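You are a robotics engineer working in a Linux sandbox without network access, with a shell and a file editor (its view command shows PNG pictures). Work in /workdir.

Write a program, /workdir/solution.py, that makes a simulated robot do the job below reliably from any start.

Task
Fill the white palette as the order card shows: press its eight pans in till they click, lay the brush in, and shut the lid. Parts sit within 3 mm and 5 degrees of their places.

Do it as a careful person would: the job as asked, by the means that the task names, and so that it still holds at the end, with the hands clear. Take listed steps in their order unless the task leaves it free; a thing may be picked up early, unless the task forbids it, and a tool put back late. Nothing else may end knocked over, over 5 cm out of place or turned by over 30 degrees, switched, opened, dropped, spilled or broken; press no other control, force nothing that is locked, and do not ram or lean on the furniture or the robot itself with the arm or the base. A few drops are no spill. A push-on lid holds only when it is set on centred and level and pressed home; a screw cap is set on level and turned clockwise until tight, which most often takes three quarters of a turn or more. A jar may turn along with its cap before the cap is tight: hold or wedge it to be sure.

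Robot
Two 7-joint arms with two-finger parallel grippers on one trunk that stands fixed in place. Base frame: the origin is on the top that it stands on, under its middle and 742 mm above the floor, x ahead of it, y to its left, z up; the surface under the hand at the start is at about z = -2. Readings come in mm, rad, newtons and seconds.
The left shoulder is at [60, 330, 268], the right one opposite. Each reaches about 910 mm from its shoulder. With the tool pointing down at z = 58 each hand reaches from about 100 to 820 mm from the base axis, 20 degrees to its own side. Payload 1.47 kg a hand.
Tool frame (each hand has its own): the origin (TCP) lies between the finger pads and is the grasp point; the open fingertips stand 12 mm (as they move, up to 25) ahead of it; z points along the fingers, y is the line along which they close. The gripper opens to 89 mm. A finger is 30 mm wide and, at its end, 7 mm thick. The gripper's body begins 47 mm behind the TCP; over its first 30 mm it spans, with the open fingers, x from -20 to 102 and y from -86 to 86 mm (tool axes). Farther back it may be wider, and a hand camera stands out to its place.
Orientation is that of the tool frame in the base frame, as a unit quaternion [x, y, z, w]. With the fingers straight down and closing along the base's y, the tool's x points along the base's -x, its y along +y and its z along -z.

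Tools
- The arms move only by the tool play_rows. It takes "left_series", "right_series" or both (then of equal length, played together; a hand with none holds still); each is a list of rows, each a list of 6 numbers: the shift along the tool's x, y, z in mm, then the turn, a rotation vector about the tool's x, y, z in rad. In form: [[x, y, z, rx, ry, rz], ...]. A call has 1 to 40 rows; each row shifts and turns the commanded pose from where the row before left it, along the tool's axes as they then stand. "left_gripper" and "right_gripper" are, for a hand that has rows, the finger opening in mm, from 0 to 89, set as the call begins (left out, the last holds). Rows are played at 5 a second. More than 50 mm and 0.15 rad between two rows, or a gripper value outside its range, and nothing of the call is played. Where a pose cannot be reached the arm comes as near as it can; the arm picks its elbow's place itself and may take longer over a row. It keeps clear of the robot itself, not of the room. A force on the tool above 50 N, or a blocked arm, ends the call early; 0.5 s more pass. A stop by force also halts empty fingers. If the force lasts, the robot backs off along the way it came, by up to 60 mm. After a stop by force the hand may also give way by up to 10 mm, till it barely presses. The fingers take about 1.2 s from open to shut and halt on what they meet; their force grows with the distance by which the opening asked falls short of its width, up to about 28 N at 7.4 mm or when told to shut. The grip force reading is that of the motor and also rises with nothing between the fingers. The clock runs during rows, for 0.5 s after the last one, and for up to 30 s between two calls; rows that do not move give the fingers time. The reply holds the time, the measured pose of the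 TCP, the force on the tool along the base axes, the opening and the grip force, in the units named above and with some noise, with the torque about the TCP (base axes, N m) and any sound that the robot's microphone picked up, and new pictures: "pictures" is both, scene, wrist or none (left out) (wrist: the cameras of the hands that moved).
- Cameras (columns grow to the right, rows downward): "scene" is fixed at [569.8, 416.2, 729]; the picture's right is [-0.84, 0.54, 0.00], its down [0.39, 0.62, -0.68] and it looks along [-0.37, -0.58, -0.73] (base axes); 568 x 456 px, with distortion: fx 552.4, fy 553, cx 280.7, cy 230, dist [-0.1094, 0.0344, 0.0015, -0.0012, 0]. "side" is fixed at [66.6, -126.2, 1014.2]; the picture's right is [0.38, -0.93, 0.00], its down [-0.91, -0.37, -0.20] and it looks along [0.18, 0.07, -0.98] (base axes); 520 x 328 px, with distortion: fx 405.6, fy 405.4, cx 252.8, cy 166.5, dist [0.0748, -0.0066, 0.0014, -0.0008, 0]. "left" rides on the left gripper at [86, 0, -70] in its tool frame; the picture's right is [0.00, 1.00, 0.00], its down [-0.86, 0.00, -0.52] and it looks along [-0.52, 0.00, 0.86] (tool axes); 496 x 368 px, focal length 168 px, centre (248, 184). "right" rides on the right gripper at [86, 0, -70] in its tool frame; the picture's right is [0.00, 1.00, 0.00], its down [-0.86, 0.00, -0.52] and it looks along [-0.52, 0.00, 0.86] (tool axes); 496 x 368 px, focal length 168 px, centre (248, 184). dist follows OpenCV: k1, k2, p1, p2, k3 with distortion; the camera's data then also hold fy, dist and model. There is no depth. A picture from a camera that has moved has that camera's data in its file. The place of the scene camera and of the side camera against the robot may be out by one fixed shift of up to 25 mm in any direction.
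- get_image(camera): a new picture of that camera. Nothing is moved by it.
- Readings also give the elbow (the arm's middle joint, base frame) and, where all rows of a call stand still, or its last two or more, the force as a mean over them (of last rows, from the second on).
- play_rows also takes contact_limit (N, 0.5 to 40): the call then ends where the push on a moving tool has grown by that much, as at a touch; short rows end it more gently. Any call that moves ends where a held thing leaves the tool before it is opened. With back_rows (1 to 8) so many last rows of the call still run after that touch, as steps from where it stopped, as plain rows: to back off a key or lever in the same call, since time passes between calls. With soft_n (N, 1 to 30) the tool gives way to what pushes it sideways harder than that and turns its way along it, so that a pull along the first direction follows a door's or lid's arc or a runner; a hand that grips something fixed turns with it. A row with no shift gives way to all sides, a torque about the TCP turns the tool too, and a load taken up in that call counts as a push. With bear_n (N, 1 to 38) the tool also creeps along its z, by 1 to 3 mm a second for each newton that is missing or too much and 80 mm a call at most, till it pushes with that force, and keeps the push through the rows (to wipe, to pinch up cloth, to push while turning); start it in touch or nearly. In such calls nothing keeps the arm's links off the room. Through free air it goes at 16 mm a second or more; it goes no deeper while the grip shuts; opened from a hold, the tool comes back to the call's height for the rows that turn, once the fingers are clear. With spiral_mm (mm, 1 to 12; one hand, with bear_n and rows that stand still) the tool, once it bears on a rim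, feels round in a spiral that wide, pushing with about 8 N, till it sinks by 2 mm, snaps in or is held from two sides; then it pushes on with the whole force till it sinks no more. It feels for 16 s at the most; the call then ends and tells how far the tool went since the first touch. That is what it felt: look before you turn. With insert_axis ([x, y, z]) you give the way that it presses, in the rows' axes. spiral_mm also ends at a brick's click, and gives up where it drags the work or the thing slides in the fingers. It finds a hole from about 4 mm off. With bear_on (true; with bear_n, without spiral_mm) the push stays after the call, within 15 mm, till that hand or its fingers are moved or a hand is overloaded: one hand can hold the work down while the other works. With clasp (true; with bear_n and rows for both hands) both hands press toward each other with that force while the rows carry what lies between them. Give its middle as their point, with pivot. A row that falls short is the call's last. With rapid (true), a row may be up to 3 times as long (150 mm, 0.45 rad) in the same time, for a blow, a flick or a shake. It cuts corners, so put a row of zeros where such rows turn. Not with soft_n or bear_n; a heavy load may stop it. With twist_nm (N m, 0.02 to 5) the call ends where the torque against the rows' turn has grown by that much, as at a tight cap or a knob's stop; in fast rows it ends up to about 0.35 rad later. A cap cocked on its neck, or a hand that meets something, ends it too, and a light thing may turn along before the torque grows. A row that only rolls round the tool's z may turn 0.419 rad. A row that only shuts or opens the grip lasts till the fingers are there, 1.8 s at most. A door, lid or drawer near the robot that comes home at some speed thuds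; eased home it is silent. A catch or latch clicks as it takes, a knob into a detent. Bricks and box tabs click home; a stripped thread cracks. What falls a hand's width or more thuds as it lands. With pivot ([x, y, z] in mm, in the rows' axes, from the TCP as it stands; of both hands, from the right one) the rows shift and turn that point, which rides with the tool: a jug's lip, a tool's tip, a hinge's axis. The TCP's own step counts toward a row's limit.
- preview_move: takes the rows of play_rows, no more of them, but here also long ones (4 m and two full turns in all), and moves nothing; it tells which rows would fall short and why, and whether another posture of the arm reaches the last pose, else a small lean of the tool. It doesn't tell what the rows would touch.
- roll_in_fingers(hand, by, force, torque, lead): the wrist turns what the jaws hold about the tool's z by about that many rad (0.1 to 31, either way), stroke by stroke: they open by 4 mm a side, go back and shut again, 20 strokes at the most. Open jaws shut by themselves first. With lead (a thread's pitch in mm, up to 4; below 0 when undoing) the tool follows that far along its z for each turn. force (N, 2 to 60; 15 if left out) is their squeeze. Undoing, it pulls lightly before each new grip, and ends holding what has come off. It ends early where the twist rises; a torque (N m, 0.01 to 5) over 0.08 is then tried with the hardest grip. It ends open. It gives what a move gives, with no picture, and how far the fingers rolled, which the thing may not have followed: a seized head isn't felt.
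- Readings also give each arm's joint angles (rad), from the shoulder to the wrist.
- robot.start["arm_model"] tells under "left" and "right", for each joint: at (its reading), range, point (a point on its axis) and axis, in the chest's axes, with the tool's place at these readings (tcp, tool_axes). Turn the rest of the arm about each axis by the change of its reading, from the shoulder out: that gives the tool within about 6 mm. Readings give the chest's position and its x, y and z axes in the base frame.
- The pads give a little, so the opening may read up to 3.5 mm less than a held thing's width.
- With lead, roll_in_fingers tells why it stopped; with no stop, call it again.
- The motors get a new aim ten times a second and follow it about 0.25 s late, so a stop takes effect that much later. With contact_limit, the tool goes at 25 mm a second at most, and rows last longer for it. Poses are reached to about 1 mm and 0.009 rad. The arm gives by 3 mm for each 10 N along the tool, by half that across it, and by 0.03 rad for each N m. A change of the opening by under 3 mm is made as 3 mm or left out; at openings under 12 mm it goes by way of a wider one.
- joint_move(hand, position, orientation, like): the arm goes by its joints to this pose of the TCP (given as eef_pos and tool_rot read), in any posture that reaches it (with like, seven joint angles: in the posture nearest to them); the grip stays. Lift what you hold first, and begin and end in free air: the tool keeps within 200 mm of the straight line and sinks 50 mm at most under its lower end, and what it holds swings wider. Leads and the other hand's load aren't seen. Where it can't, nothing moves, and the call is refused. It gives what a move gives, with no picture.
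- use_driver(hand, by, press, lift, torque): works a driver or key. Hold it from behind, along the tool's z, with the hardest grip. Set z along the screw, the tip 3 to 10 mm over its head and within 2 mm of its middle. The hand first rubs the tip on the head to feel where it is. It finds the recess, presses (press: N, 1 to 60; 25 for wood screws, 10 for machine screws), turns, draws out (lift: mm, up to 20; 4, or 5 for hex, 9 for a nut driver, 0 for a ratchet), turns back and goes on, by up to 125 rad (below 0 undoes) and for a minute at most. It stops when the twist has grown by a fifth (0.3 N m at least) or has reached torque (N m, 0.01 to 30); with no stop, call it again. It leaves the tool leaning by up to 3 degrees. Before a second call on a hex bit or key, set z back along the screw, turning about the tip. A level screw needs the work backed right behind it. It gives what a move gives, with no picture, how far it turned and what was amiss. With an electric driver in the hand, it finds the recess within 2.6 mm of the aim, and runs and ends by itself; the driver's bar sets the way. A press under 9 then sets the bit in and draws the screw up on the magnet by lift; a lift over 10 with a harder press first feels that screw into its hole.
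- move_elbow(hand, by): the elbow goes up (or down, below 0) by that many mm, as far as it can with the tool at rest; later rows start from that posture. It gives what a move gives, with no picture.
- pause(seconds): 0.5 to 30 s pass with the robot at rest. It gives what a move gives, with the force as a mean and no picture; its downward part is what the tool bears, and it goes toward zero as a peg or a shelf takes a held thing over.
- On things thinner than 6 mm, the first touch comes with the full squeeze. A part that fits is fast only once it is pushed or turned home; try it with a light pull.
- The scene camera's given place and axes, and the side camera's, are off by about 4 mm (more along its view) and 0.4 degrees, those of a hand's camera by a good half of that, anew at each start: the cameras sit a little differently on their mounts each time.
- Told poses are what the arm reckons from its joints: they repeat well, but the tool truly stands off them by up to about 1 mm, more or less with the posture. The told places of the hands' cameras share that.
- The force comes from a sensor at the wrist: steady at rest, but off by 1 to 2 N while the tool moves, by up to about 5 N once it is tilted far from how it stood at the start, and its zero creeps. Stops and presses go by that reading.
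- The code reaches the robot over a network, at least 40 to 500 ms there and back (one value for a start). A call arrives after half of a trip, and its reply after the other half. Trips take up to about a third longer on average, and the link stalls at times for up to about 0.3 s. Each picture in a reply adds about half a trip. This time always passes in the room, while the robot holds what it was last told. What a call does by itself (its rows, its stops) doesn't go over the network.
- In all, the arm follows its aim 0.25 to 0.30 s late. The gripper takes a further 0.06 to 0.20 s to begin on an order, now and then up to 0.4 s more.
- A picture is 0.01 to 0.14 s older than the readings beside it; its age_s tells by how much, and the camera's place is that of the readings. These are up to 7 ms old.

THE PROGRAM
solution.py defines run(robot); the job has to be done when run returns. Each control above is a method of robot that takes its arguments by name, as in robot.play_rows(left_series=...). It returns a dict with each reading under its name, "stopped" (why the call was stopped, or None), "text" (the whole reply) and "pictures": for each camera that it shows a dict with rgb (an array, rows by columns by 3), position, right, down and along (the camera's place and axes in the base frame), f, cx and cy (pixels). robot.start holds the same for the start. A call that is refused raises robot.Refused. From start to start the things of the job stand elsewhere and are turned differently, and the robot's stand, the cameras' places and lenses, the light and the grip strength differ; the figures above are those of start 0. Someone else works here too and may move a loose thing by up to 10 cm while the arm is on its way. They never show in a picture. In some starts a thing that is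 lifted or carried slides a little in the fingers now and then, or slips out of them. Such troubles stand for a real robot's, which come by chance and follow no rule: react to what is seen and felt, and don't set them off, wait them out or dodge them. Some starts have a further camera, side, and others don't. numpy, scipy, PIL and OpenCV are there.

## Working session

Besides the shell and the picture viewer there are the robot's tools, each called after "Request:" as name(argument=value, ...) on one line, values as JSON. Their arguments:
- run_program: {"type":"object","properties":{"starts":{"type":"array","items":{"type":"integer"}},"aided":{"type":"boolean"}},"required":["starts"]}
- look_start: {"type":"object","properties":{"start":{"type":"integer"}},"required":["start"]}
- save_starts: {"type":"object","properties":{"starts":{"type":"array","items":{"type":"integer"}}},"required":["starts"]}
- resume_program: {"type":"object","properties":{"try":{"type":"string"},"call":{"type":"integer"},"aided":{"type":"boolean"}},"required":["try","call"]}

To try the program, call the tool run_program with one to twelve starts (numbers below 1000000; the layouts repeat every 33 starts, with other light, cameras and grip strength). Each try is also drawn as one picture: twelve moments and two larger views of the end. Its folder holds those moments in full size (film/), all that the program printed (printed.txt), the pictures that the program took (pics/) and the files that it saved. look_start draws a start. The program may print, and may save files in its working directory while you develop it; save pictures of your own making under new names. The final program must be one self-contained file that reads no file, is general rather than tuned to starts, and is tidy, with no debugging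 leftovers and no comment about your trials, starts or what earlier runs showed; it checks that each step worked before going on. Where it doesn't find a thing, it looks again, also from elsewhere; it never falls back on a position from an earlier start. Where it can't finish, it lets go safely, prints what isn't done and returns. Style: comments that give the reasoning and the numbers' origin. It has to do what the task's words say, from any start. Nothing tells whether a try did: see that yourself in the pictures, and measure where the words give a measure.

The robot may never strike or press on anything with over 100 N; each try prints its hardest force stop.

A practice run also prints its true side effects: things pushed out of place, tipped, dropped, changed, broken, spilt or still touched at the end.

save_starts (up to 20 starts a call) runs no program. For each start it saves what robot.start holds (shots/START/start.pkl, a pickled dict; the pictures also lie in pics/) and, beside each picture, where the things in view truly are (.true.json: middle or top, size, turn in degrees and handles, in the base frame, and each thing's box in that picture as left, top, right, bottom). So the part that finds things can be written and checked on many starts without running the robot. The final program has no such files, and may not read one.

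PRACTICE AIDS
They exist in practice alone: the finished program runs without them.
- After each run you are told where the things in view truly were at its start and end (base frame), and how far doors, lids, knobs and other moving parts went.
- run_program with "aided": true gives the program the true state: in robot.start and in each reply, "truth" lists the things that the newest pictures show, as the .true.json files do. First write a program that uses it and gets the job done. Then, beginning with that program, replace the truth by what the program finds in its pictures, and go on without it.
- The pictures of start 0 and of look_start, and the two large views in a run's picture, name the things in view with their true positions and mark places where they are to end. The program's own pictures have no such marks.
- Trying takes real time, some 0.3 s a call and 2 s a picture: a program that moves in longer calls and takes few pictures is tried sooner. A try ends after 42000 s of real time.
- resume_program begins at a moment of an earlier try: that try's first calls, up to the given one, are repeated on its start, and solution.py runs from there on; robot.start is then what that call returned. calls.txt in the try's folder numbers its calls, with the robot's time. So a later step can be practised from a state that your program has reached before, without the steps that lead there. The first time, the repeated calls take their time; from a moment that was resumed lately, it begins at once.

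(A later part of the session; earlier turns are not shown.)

```bash
cd /workdir && cat src/s3_arms.py src/s4_view.py
```

```text
# =============================================================================================
# Moving the arms
# =============================================================================================
def rows_through(start, poses):
    """The rows of play_rows that lead from one pose through the others."""
    rows = []
    for (p0, R0), (p1, R1) in zip([start] + poses, poses):
        rows.append(np.r_[(p1 - p0) @ R0, Rotation.from_matrix(R0.T @ R1).as_rotvec()].tolist())
    return rows


class Arms:
    """The robot's controls in terms of poses in the base frame."""

    def __init__(self, robot, room):
        self.robot, self.room = robot, room
        self.heard = ''
        self.note(robot.start)
        # Rows count from the commanded pose, which differs from the measured one under load.
        self.aim = {hand: self.pose(hand) for hand in HANDS}

    def note(self, reply):
        self.reading = reply
        self.heard += ' '.join(line for line in reply.get('text', '').splitlines() if line.startswith('heard'))
        self.room.posture = {hand: np.array(reply[f'{hand}_joint angles']) for hand in HANDS}
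        return reply

    def pose(self, hand):
        return (np.array(self.reading[f'{hand}_eef_pos']),
                Rotation.from_quat(self.reading[f'{hand}_tool_rot']).as_matrix())

    def opening(self, hand):
        return self.reading[f'{hand}_gripper_width']

    def force(self, hand):
        return np.array(self.reading[f'{hand}_ft_force'])

    def play(self, hand, poses, opening=None, **options):
        """One row to each pose. A stop that wasn't asked for is a setback."""
        if opening is not None:
            options[f'{hand}_gripper'] = float(opening)
        for first in range(0, len(poses), 40):
            part = poses[first:first + 40]
            rows = rows_through(self.aim[hand], part)
            reply = self.note(self.robot.play_rows(**{f'{hand}_series': rows}, **options))
            if 'out of reach' in reply['text']:
                self.aim[hand] = self.pose(hand)
                if reply['stopped'] or np.linalg.norm(self.aim[hand][0] - part[-1][0]) > 2:
                    raise Setback(f'the {hand} arm falls short')
            elif not reply['stopped']:
                self.aim[hand] = part[-1]
            elif 'as much as was asked' in reply['stopped']:
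                start, (end, R) = self.aim[hand][0], part[-1]
                way = (end - start) / np.linalg.norm(end - start)
                self.aim[hand] = start + way * ((self.pose(hand)[0] - start) @ way), R
                break
            else:
                self.aim[hand] = self.pose(hand)
                raise Setback(reply['stopped'])
        return reply

    def move(self, hand, p, R=None, step=25., rest=0, **options):
        """Straight to a pose, then some rows at rest."""
        p0, R0 = self.aim[hand]
        spin = np.zeros(3) if R is None else Rotation.from_matrix(R0.T @ R).as_rotvec()
        count = int(max(np.linalg.norm(p - p0) / step, np.linalg.norm(spin) / .13)) + 1
        shares = np.r_[np.arange(1, count + 1) / count, np.ones(rest)]
        poses = [(p0 + (p - p0) * s, R0 @ Rotation.from_rotvec(spin * s).as_matrix()) for s in shares]
        return self.play(hand, poses, **options)

    def shift(self, hand, by, **options):
        return self.move(hand, self.aim[hand][0] + by, **options)

    def touch(self, hand, by, limit=3., step=1.5):
        """Feel along a line; True at a touch. The limit lies above the 2 N that motion alone reads."""
        return bool(self.shift(hand, by, step=step, contact_limit=limit)['stopped'])

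    def press(self, hand, sound):
        """From a touch, push down harder step by step till the sound is heard, and let go.

        Returns how low the TCP came.
        """
        start, idle = self.aim[hand][0], self.force(hand) * [1, 1, 0]
        for _ in range(20):
            force = self.force(hand) - idle
            if sound in self.heard or force[2] > 42:  # catches take about 35 N at most, and calls stop at 50 N
                break
            # A millimetre adds 3.3 N at most. Under load the tool also strays sideways and would
            # drag the palette, so it gives way to that force.
            self.shift(hand, np.r_[.15 * force[:2], -min(3.5, (47 - force[2]) / 3.3)], rest=2)
        lowest = self.pose(hand)[0][2]
        self.move(hand, start + 2 * UP, step=6)
        return lowest

    def set_opening(self, hand, opening):
        self.play(hand, [self.aim[hand]], opening)
        return self.opening(hand)

    def swing(self, hand, q):
        """To a posture by the joints; False if the robot refuses."""
        p, R = link_frames(hand, q)[-1]
        try:
            reply = self.note(self.robot.joint_move(hand=hand, position=p.tolist(), like=q.tolist(),
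                                                    orientation=Rotation.from_matrix(R).as_quat().tolist()))
        except self.robot.Refused:
            return False
        self.aim[hand] = self.pose(hand) if reply['stopped'] else (p, R)
        if reply['stopped']:
            raise Setback(reply['stopped'])
        return True

    def travel(self, hand, goal, load=None):
        """Round the obstacles to a posture; load is the Box that the hand holds, in its frame."""
        room, tool, refused = self.room, hand_spheres(self.opening(hand)), np.zeros((0, 7))
        if load is not None:
            spheres = load.spheres()
            tool = np.r_[tool, np.c_[placed(spheres, load.p, load.R), spheres[:, 3]]]
        while len(refused) < 4:
            way = find_way(room, hand, goal, tool, 18, refused) or find_way(room, hand, goal, tool, 5, refused)
            if way is None:
                break
            stuck = next((q for q in way if not self.swing(hand, q)), None)
            if stuck is None:
                return
            refused = np.r_[refused, [(room.posture[hand] + stuck) / 2]]
        raise Setback(f'the {hand} arm finds no free way')

    def park(self, hand, q=None):
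        q = parks(self.room, hand)[0] if q is None else q
        if abs(self.room.posture[hand] - q).max() > .3:
            self.travel(hand, q)

    def approach(self, reach, load=None):
        """To the point above a pose. Empty fingers travel at the narrower of their two openings."""
        hand = reach.hand
        self.park(OTHER[hand], reach.other)
        change = 0 if load is not None else reach.opening - self.opening(hand)
        if change < -1.5:
            self.set_opening(hand, reach.opening)
        self.travel(hand, reach.posture, load)
        if change > 1.5:
            self.set_opening(hand, reach.opening)

    def back_off(self, hand):
        """Out from among the things after a setback: back along the fingers or straight up."""
        p, R = self.aim[hand] = self.pose(hand)
        tool = hand_spheres(self.opening(hand))

        def space(by):
            centres = placed(tool, p + by, R)
            gaps = np.minimum(box_distance(centres, self.room.obstacles()), centres[:, 2] - self.room.table)
            return (gaps - tool[:, 3]).min()

        if space(0) < 20:
            self.shift(hand, max((-40 * R[:, 2], 40 * UP, 0 * UP), key=lambda by: space(by) + space(by / 2)), step=12)


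# =============================================================================================
# Vision: pictures, and outlines fitted to them
# =============================================================================================
CORNERS = np.array(list(itertools.product((-.5, .5), repeat=3)))
RING = turn(2, np.linspace(0, 2 * np.pi, 16, endpoint=False))[:, :, 0]
BALL = np.concatenate([np.roll(RING, k, axis=1) for k in range(3)])


def hull_points(box):
    if not box.rounding:
        return box.p + (CORNERS * box.size) @ box.R.T
    core = CORNERS * (box.size - [2 * box.rounding, 2 * box.rounding, 0])
    return box.p + (core[:, None] + RING * box.rounding).reshape(-1, 3) @ box.R.T


def grid(origin, first, second, first_ticks, second_ticks):
    """Points of a plane; rows run along the second axis, columns along the first."""
    return origin + first_ticks[None, :, None] * first + second_ticks[:, None, None] * second


class View:
    """A hand camera's picture, with the pixels marked in which the robot itself is seen."""

    def __init__(self, picture, tool_pose, opening, posture, offset):
        self.rgb = picture['rgb'].astype(np.float32)
        self.p, self.R = tool_pose
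        self.opening = opening
        self.tones = self.labels = None
        self.origin = np.array(picture['position']) + self.R @ offset
        self.axes = np.array([picture['right'], picture['down'], picture['along']]).T
        self.f, self.centre = picture['f'], np.array([picture['cx'], picture['cy']]) - .5
        self.free = np.ones(self.rgb.shape[:2], np.float32)
        y, z = opening / 2, finger_reach(opening)
        for side in (1, -1):
            tip, finger, knuckle, body = [self.p + (CORNERS * size + middle) * [1, side, 1] @ self.R.T for middle, size in (
                ((0, y + 3, z - 7), (32, 9, 16)), ((0, y + 5, z - 28), (33, 14, 28)),
                ((0, y + 17, z - 56), (26, 36, 28)), ((0, 45, -59), (46, 90, 26)))]
            for part in (tip, finger, knuckle, body):
                self.cover(self.free, part)
        for hand in HANDS:
            centres, radii = arm_spheres(hand, posture[hand], np.zeros((0, 4)))
            for centre, radius in zip(centres[0], radii):
                if (centre - self.origin) @ self.axes[:, 2] > radius / 2:
                    self.cover(self.free, centre + BALL * (radius + 3))
        for box in STAND:
            self.cover(self.free, hull_points(box))

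    def project(self, points):
        local = (points - self.origin) @ self.axes
        return self.centre + self.f * local[..., :2] / local[..., 2:].clip(2)

    def cover(self, mask, points):
        cv2.fillConvexPoly(mask, cv2.convexHull(self.project(points).round().astype(np.int32)), 0)

    def without(self, boxes):
        """The free pixels, less those that the boxes hide."""
        mask = self.free.copy()
        for box in boxes:
            self.cover(mask, hull_points(box))
        return mask

    def sample(self, image, points):
        return lookup(image, self.project(points))


def lookup(image, pixels):
    """The image's values at pixel positions of any shape; zero outside."""
    flat = pixels.astype(np.float32).reshape(-1, pixels.shape[-2], 2)
    parts = [cv2.remap(image, flat[i:i + 30000], None, cv2.INTER_LINEAR) for i in range(0, len(flat), 30000)]
    return np.concatenate(parts).reshape(pixels.shape[:-1] + image.shape[2:])


def edge(a, b, bright, spacing=2.):
    """Points along an edge, short of its corners, as (point, direction, direction to the bright side)."""
    a, b = np.array(a, float), np.array(b, float)
    length = np.linalg.norm(b - a)
    along = (b - a) / length
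    points = np.linspace(a + 2 * along, b - 2 * along, max(int(length / spacing), 2))
    return np.stack(np.broadcast_arrays(points, along, np.array(bright, float)), 1)


def find_edges(view, grey, mask, edges, reach):
    """For each edge point the steepest rise across it within reach pixels: (pixel, normal, trust)."""
    at = view.project(edges[:, 0])
    normal = (view.project(edges[:, 0] + edges[:, 1]) - at)[:, ::-1] * [1, -1]
    normal /= np.linalg.norm(normal, axis=1, keepdims=True) + 1e-9
    normal *= np.sign(((view.project(edges[:, 0] + edges[:, 2]) - at) * normal).sum(1, keepdims=True))
    steps = np.arange(-reach - 1, reach + 1.1, .25)
    line = at[:, None] + steps[:, None] * normal[:, None]
    profile = lookup(grey, line)
    rise = profile[:, 6:] - profile[:, :-6]
    rows, peak = np.arange(len(at)), rise[:, 1:-1].argmax(1) + 1
    before, top, after = (rise[rows, peak + k] for k in (-1, 0, 1))
    fraction = ((before - after) / (2 * (before - 2 * top + after) - 1e-6)).clip(-1, 1)
    found = at + (steps[peak + 3] + .25 * fraction)[:, None] * normal
    contrast = top / (profile[rows, peak + 3] + 10)
    seen = lookup(mask, np.stack([at, found - 1.5 * normal, found + 1.5 * normal])).min(0) > .99
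    return found, normal, np.where(seen, ((contrast - .03) / .15).clip(0, 1) * (top >= np.maximum(before, after)), np.nan)


def fit_outline(sights, outline, start, leeway, reaches):
    """Parameters that lay outline(parameters, view) on the edges of the (view, grey, mask) sights.

    leeway says how far each may be expected to lie from its start. Also returns how many of the
    outline's points lie on an edge, and how many are in view.
    """
    # One more unknown: by how many pixels glare makes the bright side look larger.
    start, leeway = np.r_[start, 0], np.r_[leeway * np.ones(len(start)), .5]
    x = start
    for reach in reaches:
        found = [find_edges(view, grey, mask, outline(x[:-1], view), reach) for view, grey, mask in sights]
        trust = np.concatenate([edges[2] for edges in found])

        def misses(x):
            return np.concatenate([((view.project(outline(x[:-1], view)[:, 0]) - pixel) * normal).sum(1)
                                   for (view, _, _), (pixel, normal, _) in zip(sights, found)]) - x[-1]

        for scale in (reach, reach / 3, reach / 4):
            weight = np.sqrt(np.nan_to_num(trust) / (1 + (misses(x) / scale) ** 2))
            x = least_squares(lambda x: np.r_[weight * misses(x), (x - start) / leeway], x, method='lm').x
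    return x[:-1], ((abs(misses(x)) < .6) & (trust > .2)).sum(), np.isfinite(trust).sum()


def camera_error(view):
    """How far the camera sits off its told place (tool axes), from the dark fingers' outline.

    Also returns the share of that outline that was found.
    """
    y, z = view.opening / 2, finger_reach(view.opening)
    finger = np.concatenate([edge((-14, y + .2, z - 1.4), (12, y + .2, z - 1.4), (0, 0, 1)),
                             edge((-14.1, y + .2, z - 26), (-14.1, y + .2, z - 2), (-1, 0, 0)),
                             edge((16.2, y + .5, z - 2.5), (16.2, y + 7.5, z - 2.5), (0, 0, 1), .8),
                             edge((16.2, y + 7, z - 17), (16.2, y + 7, z - 2), (0, 1, 0)),
                             edge((12, y + 11.1, z - 33), (12, y + 11.1, z - 19), (0, 1, 0))])
    edges = np.concatenate([finger, finger * [1, -1, 1]]) @ view.R.T
    edges[:, 0] += view.p
    grey = view.rgb.mean(2)
    everywhere = np.ones_like(grey)
    normal = find_edges(view, grey, everywhere, edges, 1)[1]
    trials = np.array(list(itertools.product(np.arange(-9, 9.1, 1.5), repeat=3)))
    pixels = view.project(edges[:, 0] - (trials @ view.R.T)[:, None])
    shade = np.log(grey + 20)
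    contrast = (lookup(shade, pixels + 2 * normal) - lookup(shade, pixels - 2 * normal)).mean(1)
    error, found, count = fit_outline([(view, grey, everywhere)], lambda x, _: edges - np.outer([1, 0, 0], view.R @ x),
                                      trials[contrast.argmax()], 30, (3, 1.5))
    return error, found / count
```

```bash
cd /workdir && cat src/s5_scene.py
```

```text
# =============================================================================================
# Vision: finding the things
# =============================================================================================
# Colours as multiples of the table's red, green and blue in the same picture, which cancels a
# camera's cast and exposure, each with the least and most that shade and light scale it by.
PAN_COLOURS = {'white': (1.36, 1.51, 1.75, .5, 1.4), 'pink': (1.38, .92, 1.32, .5, 1.4),
               'gold': (1.22, 1.08, .52, .5, 1.4), 'orange': (1.31, .73, .41, .5, 1.4),
               'teal': (.29, .91, 1.03, .5, 1.4), 'brown': (.63, .46, .41, .5, 1.4),
               'purple': (.72, .43, 1.17, .5, 1.4), 'black': (.32, .34, .42, .3, 1.5),
               'blue': (.35, .53, 1.47, .5, 1.4), 'green': (.85, 1.22, .43, .5, 1.4)}
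COLOURS = {**PAN_COLOURS, 'handle': (1.24, 1.07, 1.27, .5, 1.25), 'table': (1., 1., 1., .35, 1.6)}
WHITE = np.array(COLOURS['white'][:3])
GAMMA = 2.2
# The arms stand on thin grey plates, which are in nobody's way but have the colour of black powder.
PLATES = [Box((50, 330 * side, 0), np.eye(3), (186, 136, 60)) for side in (1, -1)]


def tone(colour):
    """Two measures of hue, and brightness, which counts less since shadows change it."""
    r, g, b = np.moveaxis(np.log(colour + .1), -1, 0)
    return np.stack([r - g, b - g, (r + g + b) / 9], -1)


def table_colour(view, room, known=None):
    """The bare table's colour in a view: midway between the arms, or once that is known, near the hand."""
    middle, half = ((250, 0), 150) if known is None else (view.p[:2], 1.1 * view.origin[2])
    ticks = np.linspace(-half, half, 70)
    points = grid(np.r_[middle, room.table], *np.eye(3)[:2], ticks, ticks)
    colours = view.sample(cv2.blur(view.rgb, (3, 3)), points)[view.sample(view.free, points) > .99]
    if known is not None:
        colours = colours[np.linalg.norm(tone(colours / known)[:, :2], axis=1) < .1]
    return np.median(colours, 0) if len(colours) > 100 or known is None else known


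def label(view, table):
    """Give each pixel the nearest of the named colours; table is the table's colour in this view."""
    shades = np.concatenate([np.outer(np.geomspace(*colour[3:], 8), colour[:3]) for colour in COLOURS.values()])
    # Sheen adds a little white light to a colour, and the camera clips what is brighter than 255.
    light = shades ** GAMMA
    shades = np.stack([shades, (light + .05 * light.mean(1, keepdims=True) * WHITE ** GAMMA) ** (1 / GAMMA)], 1)
    samples = tone(np.minimum(shades.reshape(-1, 3), 255 / table)).astype(np.float32)
    view.tones = tone(cv2.GaussianBlur(view.rgb, (0, 0), .6) / table).astype(np.float32)
    view.labels = (view.tones @ samples.T - (samples ** 2).sum(1) / 2).argmax(-1) // 16


def lid_frame(room):
    """The black bars and the tab of the lid, whose glass hides nothing."""
    lid = room.lid()
    bars = [((side * 100, 3, 0), (12, 97, 15)) for side in (1, -1)]
    bars += [((0, 3 + side * 43, 0), (210, 12, 15)) for side in (1, -1)] + [((0, -47, 0), (36, 12, 15))]
    return [Box(lid.at(*middle), lid.R, size) for middle, size in bars]


class TopView:
    """Labelled views laid on a level plane, each counting by how sharply it sees a cell."""

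    def __init__(self, views, z, low, high, step, hidden=()):
        self.views, self.z, self.low, self.step = views, z, np.array(low, float), step
        self.points = grid(z * UP, *np.eye(3)[:2], np.arange(low[0], high[0], step), np.arange(low[1], high[1], step))
        self.pixels, self.weights = [], []
        for view in views:
            depth = ((self.points - view.origin) @ view.axes[:, 2]).clip(30)
            pixels_per_mm2 = (view.f ** 2 * (view.origin[2] - z) / depth ** 3).astype(np.float32)
            self.pixels.append(view.project(self.points).astype(np.float32))
            # Under 0.04 pixels per square mm a pan's colour is lost in the blur.
            free = lookup(view.without(hidden), self.pixels[-1]) > .99
            self.weights.append(free * (pixels_per_mm2 - .04).clip(0))
        self.seen = (sum(self.weights) > .005).astype(np.float32)

    def mean(self, images):
        total = sum(weight * lookup(image, pixels) for image, pixels, weight in zip(images, self.pixels, self.weights))
        return self.seen * total / (sum(self.weights) + 1e-9)

    def share(self, **parts):
        """How much each cell shows of the named colours, each with the given weight."""
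        value = np.array([parts.get(name, 0) for name in COLOURS], np.float32)
        return self.mean([value[view.labels] for view in self.views])

    def sees(self, box):
        """The share of a thing's place that is in view."""
        points = box.p[:2] + patch(box.size) @ box.R[:2, :2].T
        return lookup(self.seen, (points - self.low) / self.step).mean()

    def hide(self, box, margin=2.):
        self.seen[(abs(box.local(self.points))[..., :2] < box.size[:2] / 2 + margin).all(2)] = 0

    def blurred(self, share, size):
        return cv2.blur(share, (int(size / self.step) | 1,) * 2)

    def match(self, pattern, where, spacing, angles):
        """Where a pattern, a list of (image, points), gathers the highest values: (score, x, y, yaw)."""
        pattern = [(np.dstack([image, self.seen]), points) for image, points in pattern]

        def score(trials):
            R, total = turn(2, trials[:, 2])[:, :2, :2].astype(np.float32), 0
            for image, points in pattern:
                cells = (trials[:, None, :2] - self.low + points @ R.transpose(0, 2, 1)) / self.step
                value, seen = lookup(image, cells).mean(1).T
                # What is partly hidden earns less, but what speaks against it counts nearly in full.
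                total = total + np.minimum(2 * value / (seen + 1), 1.25 * value / (seen + .25))
            return total

        skip = max(int(spacing / self.step), 1)
        seeds = self.points[::skip, ::skip, :2][where[::skip, ::skip]]
        if not len(seeds):
            return 0., 0., 0., 0.
        trials = np.concatenate([np.c_[seeds, np.full(len(seeds), angle)] for angle in angles])
        best = trials[np.concatenate([score(part) for part in np.split(trials, len(angles))]).argmax()]
        around = np.array(list(itertools.product(np.linspace(-1, 1, 7), repeat=3)))
        for scale in (1, .5, .25, .25):
            trials = best + around * scale * [spacing, spacing, angles[1] - angles[0]]
            scores = score(trials)
            best = trials[scores > scores.max() - .005].mean(0)
        return scores.max(), *best


def patch(size, middle=(0, 0), spacing=3.):
    """Points that fill a rectangle."""
    ticks = [np.linspace(-side / 2, side / 2, int(side / spacing) + 1 + (side > 0)) for side in size[:2]]
    return np.array(list(itertools.product(*ticks))) + middle


def border(size, spacing=3.):
    points = patch(size, spacing=spacing)
    return points[(abs(points) > np.array(size[:2]) / 2 - .01).any(1)]


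def find_thing(top, name, near=None, on_table=True):
    """A pan, the brush or its stand as (score, Box); the top view's plane is where its colour lies."""
    if name == 'brush':
        share, face, size, sink = top.share(handle=1, pink=.8), HANDLE - [0, 1], BRUSH, 3
    elif name == 'stand':
        share, face, size, sink = top.share(black=1), BRUSH_STAND[:2], BRUSH_STAND, 2
    else:
        # The powder leaves a metal rim of 1 mm. Pale pink and warm white come close to the handle's colour.
        share = top.share(**{name: 1}, handle=.5 * (name in ('pink', 'white')))
        face, size, sink = PAN[:2] - 2, PAN, 4
    # On a plate of its own colour, only its rim sets a thing off.
    plate = np.float32(box_distance(top.points, PLATES * (name in ('black', 'stand'))) < 0)
    where = (top.blurred(share, face.min()) > .3) & (top.blurred(share * (1 - plate), 2 * face.max()) < .6)
    if near is not None:
        where &= np.linalg.norm(top.points[..., :2] - near.p[:2], axis=2) < 25
    pattern = [(share, patch(face - 2)), (-share * (.5 + 1.5 * plate), border(face + 3)),
               (-.5 * share * (1 - plate), border(face + 7)),
               (.5 * on_table * (top.share(table=1) - top.seen) * (1 - plate), border(face + 24, 6))]
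    score, x, y, yaw = top.match(pattern, where, 4, np.radians(np.arange(0, 180, 12)))
    if near is not None:
        yaw = near.yaw + wrap(yaw - near.yaw, np.pi)
    return score, Box((x, y, top.z - sink), turn(2, yaw), size)


def find_held_pan(view, pan):
    """A pan between the fingers, set right along the pads by the edges of its powder, 18 mm apart."""
    ticks = np.arange(-20, 20, .1)
    points = grid(pan.at(0, 0, PAN[2] / 2), pan.R[:, 0], pan.R[:, 1], ticks, np.arange(-10., 10.5))
    profile = view.sample(view.rgb, points).mean(0)
    slope = np.linalg.norm(ndimage.gaussian_filter1d(profile, 3, axis=0, order=1), axis=1)
    # White powder has faint edges, so the calm between them counts as much as their strength.
    strength = np.log(slope / (profile.mean(1) + 10) + .003)
    score = np.roll(strength, 90) + np.roll(strength, -90) - 2 * ndimage.maximum_filter1d(strength, 125)
    middle = np.where(abs(ticks) < 8, score, -np.inf).argmax()
    ends = [ticks[end - 10 + slope[end - 10:end + 11].argmax()] for end in (middle - 90, middle + 90)]
    return Box(pan.at(np.mean(ends), 0, 0), pan.R, PAN)


def find_held_brush(view, brush):
    """The brush between the fingers, set right lengthwise by the two ends of its pink handle."""
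    ticks = np.arange(-70, 70, .25)
    points = grid(brush.at(0, 0, 5), brush.R[:, 0], brush.R[:, 1], ticks, np.arange(-2., 2.5))
    rise = ndimage.gaussian_filter1d(view.sample(view.tones, points)[..., 0].mean(0), 5, order=1)
    length = int(HANDLE[0] / .25)
    return Box(brush.at(ticks[(rise[:-length] - rise[length:]).argmax()] + HANDLE[0] / 2, 0, 0), brush.R, BRUSH)


def find_palette(top, filled):
    """The palette's rough place from its white deck with the black hollows, as (score, Box)."""
    # In blue the deck is 1.75 times as bright as the table, and the hollows are darker still.
    shade = top.mean([(view.tones @ np.float32([-1 / 3, 2 / 3, 3]) * 2 - .2).clip(-1, 1) for view in top.views])
    light = [patch((24, 30), (side * 84, TROUGH_V), 8) for side in (1, -1)]
    light += [patch((196, 0), (0, v), 8) for v in (-43, -1.5)] + [patch((0, 30), (u, WELL_V), 8) for u in (-99, 99)]
    dark = [patch(WELL - 8, (u, WELL_V), 10) for well, u in enumerate(WELL_U) if well not in filled]
    dark += [patch(TROUGH - 8, (0, TROUGH_V), 10)]
    where = np.minimum(top.blurred(np.float32(shade > .4), 100), top.blurred(np.float32(shade < -.4), 100)) > .03
    score, x, y, yaw = top.match([(shade, np.concatenate(light)), (-shade, np.concatenate(dark))], where, 6,
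                                 np.radians(np.arange(0, 360, 5)))
    return score / 2, Box((x, y, top.z - DECK[2]), turn(2, yaw), DECK)


def rectangle(middle, size, bright):
    """The four edges of a rectangle on the deck, bright outside (1) or inside (-1)."""
    corner = [np.r_[middle + size * [a, b] / 2, DECK[2]] for a, b in ((-1, -1), (1, -1), (1, 1), (-1, 1))]
    outward = [(0, -1, 0), (1, 0, 0), (0, 1, 0), (-1, 0, 0)]
    return [edge(corner[i], corner[(i + 1) % 4], bright * np.array(outward[i]), 2 if i % 2 else 3) for i in range(4)]


def fit_palette(views, room, palette, hidden=()):
    """The palette's exact pose from the edges of its deck, or None if they aren't there."""
    # The hinge blurs the edges at the back, and the pans hide those of their wells.
    sides = [side for outline in (rectangle((0, TROUGH_V), TROUGH, 1), rectangle((0, 0), DECK[:2], -1))
             for side in outline[:2] + outline[3:]]
    for well, u in enumerate(WELL_U):
        sides += rectangle((u, WELL_V), WELL, 1) * (well not in room.filled)
    sides, hidden = np.concatenate(sides), [*hidden] + [room.seat(well, 5) for well in room.filled]
    edges, sights = {}, []
    for view in views:
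        # Where the camera sees much of the white wall under an edge, it seems shifted: leave it out.
        ray = palette.local(view.origin) - sides[:, 0]
        edges[view] = sides[(ray * sides[:, 2]).sum(1) > -.25 * ray[:, 2]]
        # White differs most from the table in blue; blur leaves edges in place only in linear light.
        sights.append((view, 255 * (view.rgb[..., 2] / 255) ** GAMMA, view.without(hidden)))

    def pose(x):
        return palette.p + x[:3], palette.R @ turn(2, x[3] / 100)

    def outline(x, view):
        p, R = pose(x)
        return edges[view] @ R.T + np.outer([1, 0, 0], p)

    x, found, count = fit_outline(sights, outline, np.zeros(4), 30, (4, 2, 1.5))
    return Box(*pose(x), DECK) if found > count / 2 + 10 else None


def find_lid_angle(views, room):
    """The angle at which the lid's black frame lies on dark lines in the views."""
    bars = [edge((side * 100, -42, 0), (side * 100, 20, 0), (1, 0, 0)) for side in (1, -1)]
    bars = np.concatenate(bars + [edge((-100, -40, 0), (100, -40, 0), (0, 1, 0), 4)])
    angles = np.radians(np.arange(0, 137, 1.))
    lids = [room.lid(angle) for angle in angles]
    points = np.array([lid.p + bars[:, 0] @ lid.R.T for lid in lids])
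    ahead = points + np.array([bars[:, 1] @ lid.R.T for lid in lids])
    score = count = 0
    for view in views:
        at = view.project(points)
        across = (view.project(ahead) - at)[..., ::-1] * [1, -1]
        depth = ((points - view.origin) @ view.axes[:, 2:]).clip(30)
        across *= (10 * view.f / depth + 1) / (np.linalg.norm(across, axis=2, keepdims=True) + 1e-9)
        lines = np.stack([at - across, at, at + across])
        left, middle, right = lookup(np.log(view.rgb.mean(2) + 20), lines)
        seen = lookup(view.free, lines).min(0) > .99
        score, count = score + (seen * (np.minimum(left, right) - middle).clip(0, .7)).sum(1), count + seen.sum(1)
    return angles[ndimage.gaussian_filter1d(score / (count + 40), 1.5).argmax()]


def card_at(distance, yaw, along=0.):
    """The card's face as a Box whose origin is the middle of its foot, with v up the slope."""
    R = turn(2, yaw - np.pi / 2)
    return Box(R @ [along, distance, 0], R @ turn(0, CARD_SLOPE), (CARD_WIDTH, CARD_LENGTH, 0))


def find_card(views, table):
    """The order card, which leans across the table, from its row of swatches: (score, face)."""
    inked = np.concatenate([patch(SWATCH - 12, (u, SWATCH_V), 24) for u in SWATCH_U]
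                           + [patch((230, 0), (0, v), 30) for v in (186, 222)])  # the brush's dark ground
    blank = np.concatenate([patch((0, 50), (u, SWATCH_V), 17) for u in np.r_[SWATCH_U - 22.2, 180]]
                           + [patch((330, 0), (0, v), 30) for v in (95, 171)]
                           + [patch((30, 30), (u, 204), 15) for u in (-150, 150)])
    pattern = np.c_[np.r_[inked, blank], np.zeros(len(inked) + len(blank))]
    images = [np.dstack([np.log(view.rgb.min(2) + 30) * view.free, view.free]) for view in views]

    def best_of(trials):
        R = turn(2, trials[:, 1] - np.pi / 2)
        local = pattern @ turn(0, CARD_SLOPE).T + np.c_[trials[:, [2, 0]], np.full(len(R), table)][:, None]
        points, scores = local @ R.transpose(0, 2, 1), 0
        for view, image in zip(views, images):
            values = view.sample(image, points)
            (ink, ink_seen), (paper, paper_seen) = values[:, :len(inked)].mean(1).T, values[:, len(inked):].mean(1).T
            # Paper is evenly bright, unlike a mix of table, wall and things.
            mean = paper / (paper_seen + 1e-6)
            uneven = abs(values[:, len(inked):, 0] - mean[:, None] * values[:, len(inked):, 1]).mean(1)
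            scores = scores + ((mean - ink / (ink_seen + 1e-6)) * ink_seen * paper_seen - 1.5 * uneven).clip(0)
        return scores.max(), *trials[scores.argmax()]

    places = np.array(list(itertools.product(np.arange(380., 640, 8), [0], np.arange(-500., 500, 7))))
    best = max(best_of(places + [0, yaw, 0]) for yaw in np.radians(np.arange(-27, 28, 3)))
    around = np.array(list(itertools.product(np.linspace(-1, 1, 9), repeat=3)))
    for scale in (1, 1, .4):
        best = best_of(best[1:] + around * scale * [10, .03, 16])
    face = card_at(*best[1:])
    face.p[2] = table
    return best[0], face


def read_card(views, face):
    """The colours of the swatches from left to right, or None if one is hidden in all views."""
    colours = []
    for u in SWATCH_U:
        swatch, paper = [face.p + np.c_[points, 0 * points[:, 0]] @ face.R.T for points in
                         (patch(SWATCH - 18, (u, SWATCH_V)), patch((80, 110), (u, SWATCH_V - 15)))]
        seen, view = max(((view.sample(view.free, swatch).mean() / np.linalg.norm(view.origin - swatch[0]), view)
                          for view in views), key=lambda pair: pair[0])
        if not seen:
            return None
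        # The face is lit otherwise than the table; its paper, as white as the white powder, tells how.
        white = np.percentile(view.sample(view.rgb, paper), 88, axis=0) / WHITE
        colours.append(np.median(view.sample(view.rgb, swatch)[view.sample(view.free, swatch) > 0], 0) / white)
    known = tone(np.array([colour[:3] for colour in PAN_COLOURS.values()]))
    chosen = linear_sum_assignment(((tone(np.array(colours))[:, None] - known) ** 2).sum(2))[1]
    return [list(PAN_COLOURS)[i] for i in chosen]


def find_cartons(views, table, low, high):
    """Boxes round whatever looks like cardboard both at its foot and 85 mm higher."""
    tops = [TopView(views, table + height, low, high, 5.) for height in (0, 85)]
    brown = [(view.tones @ [1, -1, 0] > .2).astype(np.float32) for view in views]  # cardboard has 0.45, the table 0
    foot, top = [top.mean(brown) > .5 for top in tops]
    # Closing bridges the white labels, and opening removes the pans of like colour.
    solid = ndimage.binary_closing(foot, iterations=7) & ndimage.binary_closing(top | (tops[1].seen == 0), iterations=7)
    blobs, count = ndimage.label(ndimage.binary_opening(solid, iterations=4))
    cells, sharpness, cartons = tops[0].points, sum(tops[0].weights), []
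    for blob in range(1, count + 1):
        boxes = []
        for R in turn(2, np.radians(np.arange(0, 90, 3))):
            local = cells[blobs == blob] @ R
            boxes.append(Box(R @ (local.min(0) + local.max(0)) / 2 + 55 * UP, R, np.ptp(local, axis=0) + [20, 20, 116]))
        # A blob's far side is vague, so the best box is the one that takes in least of what is seen sharply.
        cartons.append(min(boxes, key=lambda box: sharpness[box_distance(cells, [box]) < 0].sum()))
    return cartons
```

```bash
cd /workdir && cat src/s6_eyes.py
```

```text
# =============================================================================================
# Looking round
# =============================================================================================
CAMERA = np.array([86., 0., -70.])  # in the tool frame
AREA = (-70, -800), (560, 720)  # all of the table that the hands can reach
# The left hand's first round as (x, y, z, yaw, tilt): the card, then the table from its middle outward.
TOUR = [(330, 110, 230, -2.95, -.7), (250, 120, 250, -np.pi / 2, 0), (310, 340, 250, -np.pi / 2, 0),
        (200, 520, 250, np.pi / 2, 0)]
MISSING, GLIMPSED, SEEN = range(3)
LEAST_SCORE = .35  # things in plain view score 0.5 to 0.85, and the bare table nothing


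def card_block(face, width=CARD_WIDTH):
    return Box(face.at(0, CARD_LENGTH / 2, -75), face.R, (width, CARD_LENGTH, 150))


class Eyes:
    """Takes pictures with the hand cameras and keeps the room up to date with what they show."""

    def __init__(self, robot, arms, room):
        self.robot, self.arms, self.room = robot, arms, room
        self.offset, self.table_colour = {}, {}
        # The loose things, look-alikes first: the brush has the colour of one pan, its stand of another.
        self.trust = dict.fromkeys(['brush', 'stand', *PAN_COLOURS], MISSING)
        self.taken = set()  # those in a hand or in their place
        self.misses, self.mirages = [], []
        self.palette_lost = False
        self.rng = np.random.default_rng(0)

    def shoot(self, hand):
        picture = self.robot.get_image(camera=hand)['pictures'][hand]
        return picture, self.arms.pose(hand), self.arms.opening(hand), self.room.posture

    def view(self, hand, shot=None):
        view = View(*(shot or self.shoot(hand)), self.offset[hand])
        label(view, table_colour(view, self.room, self.table_colour[hand]))
        return view

    def tour(self, hand, shift):
        """One hand's round of views, which also tell how its camera sits and sees the table."""
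        shots, side = [], SIDE[hand]
        self.arms.park(OTHER[hand])
        for *p, yaw, tilt in TOUR:
            pose = (p + shift) * [1, side, 1], pointing_down(yaw * side, tilt)
            found = best_posture(self.room, hand, *pose, hand_spheres(89))
            if found is not None:
                self.arms.travel(hand, found[0])
                shots.append(self.shoot(hand))
        if not shots:
            raise Setback(f'the {hand} hand gets no view of the table')
        views = [View(*shot, np.zeros(3)) for shot in shots]
        errors, shares = map(np.array, zip(*map(camera_error, views)))
        self.offset[hand] = np.median(errors[shares >= .8 * shares.max()], 0)
        self.table_colour[hand] = table_colour(min(views, key=lambda view: np.hypot(*view.p[:2])), self.room)
        return [self.view(hand, shot) for shot in shots]

    def survey(self, shift):
        """Find everything; returns the colours that the card asks for."""
        room, arms = self.room, self.arms
        for hand in HANDS:
            if arms.pose(hand)[0][2] < 315:  # the card, the tallest thing, ends at 265
                arms.move(hand, np.r_[arms.aim[hand][0][:2], 320], step=45)
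        # Till they are found, the card may lean anywhere ahead, and cartons or the lid stand anywhere.
        room.fixed = [card_block(card_at(400, 0), 900), Box((300, 0, 50), np.eye(3), (900, 1800, 130))]
        inner_first = sorted(HANDS, key=lambda hand: SIDE[hand] * arms.pose(hand)[0][1])
        views = [view for hand in inner_first for view in self.tour(hand, shift)]
        if not self.refind_palette(views, *AREA):
            raise Setback("the palette isn't in sight")
        room.lid_angle = find_lid_angle(views, room)
        score, face = find_card([view for view in views if view.R[0, 2] > .3], room.table)
        order = read_card(views, face) if score > .4 else None  # the card scores 1 or more
        if order is None:
            raise Setback("the order card isn't in sight")
        room.fixed = [card_block(face)] + find_cartons(views, room.table, (250, -900), (720, 900))
        self.notice(views, *AREA, 1.5)
        return order

    def refind_palette(self, views, low, high, hidden=()):
        score, rough = find_palette(TopView(views, self.room.table + DECK[2], low, high, 3., hidden), self.room.filled)
        return score > .35 and self.refit_palette(views, rough, hidden)

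    def refit_palette(self, views, rough, hidden):
        palette = fit_palette(views, self.room, rough, hidden)
        if palette is not None:
            self.room.palette, self.room.table = palette, palette.p[2]
        return palette is not None

    def check_palette(self, view, hidden=()):
        """Measure the palette anew; False if it isn't where it was, so that plans have to change."""
        old = self.room.palette
        if not (self.refit_palette([view], old, [*hidden, *lid_frame(self.room)])
                or self.refind_palette([view], old.p[:2] - 240, old.p[:2] + 240, hidden)):
            self.palette_lost = True
            raise Setback("the palette isn't where it was")
        new = self.room.palette
        return np.linalg.norm(new.p - old.p) + 100 * abs(wrap(new.yaw - old.yaw)) < 12

    def check_lid(self, hand):
        """Measure the lid from right above its edge, and the palette if the hand leaves enough of it in view."""
        room, view = self.room, self.view(hand)
        self.refit_palette([view], room.palette, lid_frame(room))
        angle = find_lid_angle([view], room)
        self.palette_lost = abs(angle - room.lid_angle) > .22  # it may have sagged by 0.16
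        if self.palette_lost:
            raise Setback("the lid isn't where it should be")
        room.lid_angle = angle

    def seek_palette(self):
        """Find the palette and its lid anew, from two sides at least."""
        room, views = self.room, []
        for _ in range(6):
            views += self.look_at(room.palette.at(*self.rng.uniform(-40, 40, 2) + [0, 40], 40), (220, 290))
            if len(views) > 1 and (self.refit_palette(views, room.palette, lid_frame(room))
                                   or self.refind_palette(views, *AREA)):
                room.lid_angle, self.palette_lost = find_lid_angle(views, room), False
                return
        raise Setback("the palette isn't in sight")

    def notice(self, views, low, high, step):
        """Bring the loose things up to date. One that is missing stays an obstacle where it was."""
        room = self.room
        top = TopView(views, room.table + 9, low, high, step, [room.deck(12), *lid_frame(room), *room.fixed])
        for mirage in self.mirages:
            top.hide(mirage)
        for name in [name for name in self.trust if name not in self.taken]:
            old = room.things[name] if self.trust[name] else None
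            in_view = 1 if old is None else top.sees(old)
            if in_view > .5:
                score, thing = find_thing(top, name, old)
                if old is not None and score < LEAST_SCORE * in_view ** 3:
                    self.trust[name] = MISSING
                    score, thing = find_thing(top, name)
                trust = SEEN if score > .45 and top.sees(thing) > .95 else GLIMPSED
                # A glimpse is no reason to doubt a good look, unless it shows the thing elsewhere.
                if score >= LEAST_SCORE and (trust >= self.trust[name] or np.linalg.norm(thing.p - old.p) > 12):
                    room.things[name], self.trust[name] = thing, trust
            if name not in PAN_COLOURS and self.trust[name]:
                top.hide(room.things[name])

    def take(self, name):
        del self.room.things[name]
        self.taken.add(name)

    def put(self, name, thing, trust):
        self.room.things[name], self.trust[name] = thing, trust
        self.taken.discard(name)

    def missed(self, name):
        """A thing couldn't be had where it seemed to lie; the third time, that was something else."""
        thing, self.trust[name] = self.room.things[name], MISSING
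        self.misses.append(thing)
        if sum(np.linalg.norm(thing.p - miss.p) < 15 for miss in self.misses) > 2:
            self.mirages.append(thing)

    def glance(self, view):
        middle = (view.p + view.origin)[:2] / 2
        self.notice([view], middle - 190, middle + 190, 1.2)

    def on_deck(self, view, name, height):
        """A thing that lies on the palette with its colour at that height, or None."""
        room = self.room
        hidden = [room.seat(well) for well in room.filled] + lid_frame(room)
        top = TopView([view], room.table + height, room.palette.p[:2] - 150, room.palette.p[:2] + 150, 1., hidden)
        score, thing = find_thing(top, name, on_table=False)
        return thing if score > LEAST_SCORE and room.over_deck(thing.p) else None

    def look_at(self, point, heights=(170, 250)):
        """A list with a view of a point from a new side, which is empty if no hand can get one."""
        room, rng = self.room, self.rng
        blinds = STAND + room.fixed + lid_frame(room)
        blinds += [Box(SHOULDER[hand] * [1, 1, .6], np.eye(3), (100, 100, 320), 50) for hand in HANDS]
        options = []
        for _ in range(150):
            R = pointing_down(rng.uniform(-np.pi, np.pi))
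            # These directions lie in the sharp part of the picture, ahead of the fingers.
            camera = point + rng.uniform(*heights) * R @ [rng.uniform(.1, .55), rng.uniform(-.7, .7), -1]
            hidden = (box_distance(np.linspace(point + 22 * RING[::2], camera, 35), blinds) < 1).any(0).mean()
            options.append((hidden + np.linalg.norm(camera - point) / 600, camera - R @ CAMERA, R))
        for _, p, R in sorted(options, key=lambda option: option[0]):
            for hand in sorted(HANDS, key=lambda hand: np.linalg.norm(self.arms.pose(hand)[0] - p)):
                reach = plan_reach(room, hand, p + R[:, 2], R, self.arms.opening(hand), back=1.)
                if reach is not None and reach.cost < .7:
                    self.arms.approach(reach)
                    return [self.view(hand)]
        return []

    def seek(self, name):
        """Make sure of where a thing is: look where it was, where things hide, then everywhere."""
        room = self.room
        nooks = [room.palette.at(u, 95, 0)[:2] for u in (-70, 70)]
        nooks += [(x, y * side) for side in (1, -1) for x, y in ((-10, 420), (10, 170))]
        rest = [(x, y * side) for side in (1, -1) for x, y in ((180, 90), (370, 90), (370, 300), (180, 300),
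                                                               (130, 500), (330, 500), (230, 670))]
        places = [np.r_[xy, room.table + 9] for xy in nooks + rest]
        if name in room.things:
            last = room.things[name].p
            places = [last, last] + sorted(places, key=lambda place: np.linalg.norm(place - last))
        glimpses = 0
        while self.trust[name] != SEEN and not (self.trust[name] and glimpses >= 2):
            if not places:
                raise Setback(f"the {name} one isn't to be found")
            glimpses += self.trust[name]
            for view in self.look_at(room.things[name].p if self.trust[name] else places.pop(0)):
                self.glance(view)
                dropped = None if self.trust[name] or name in ('white', 'black') else self.on_deck(view, name, 16)
                if dropped is not None:
                    room.things[name] = dropped
                    break
        self.trust[name] = SEEN
```

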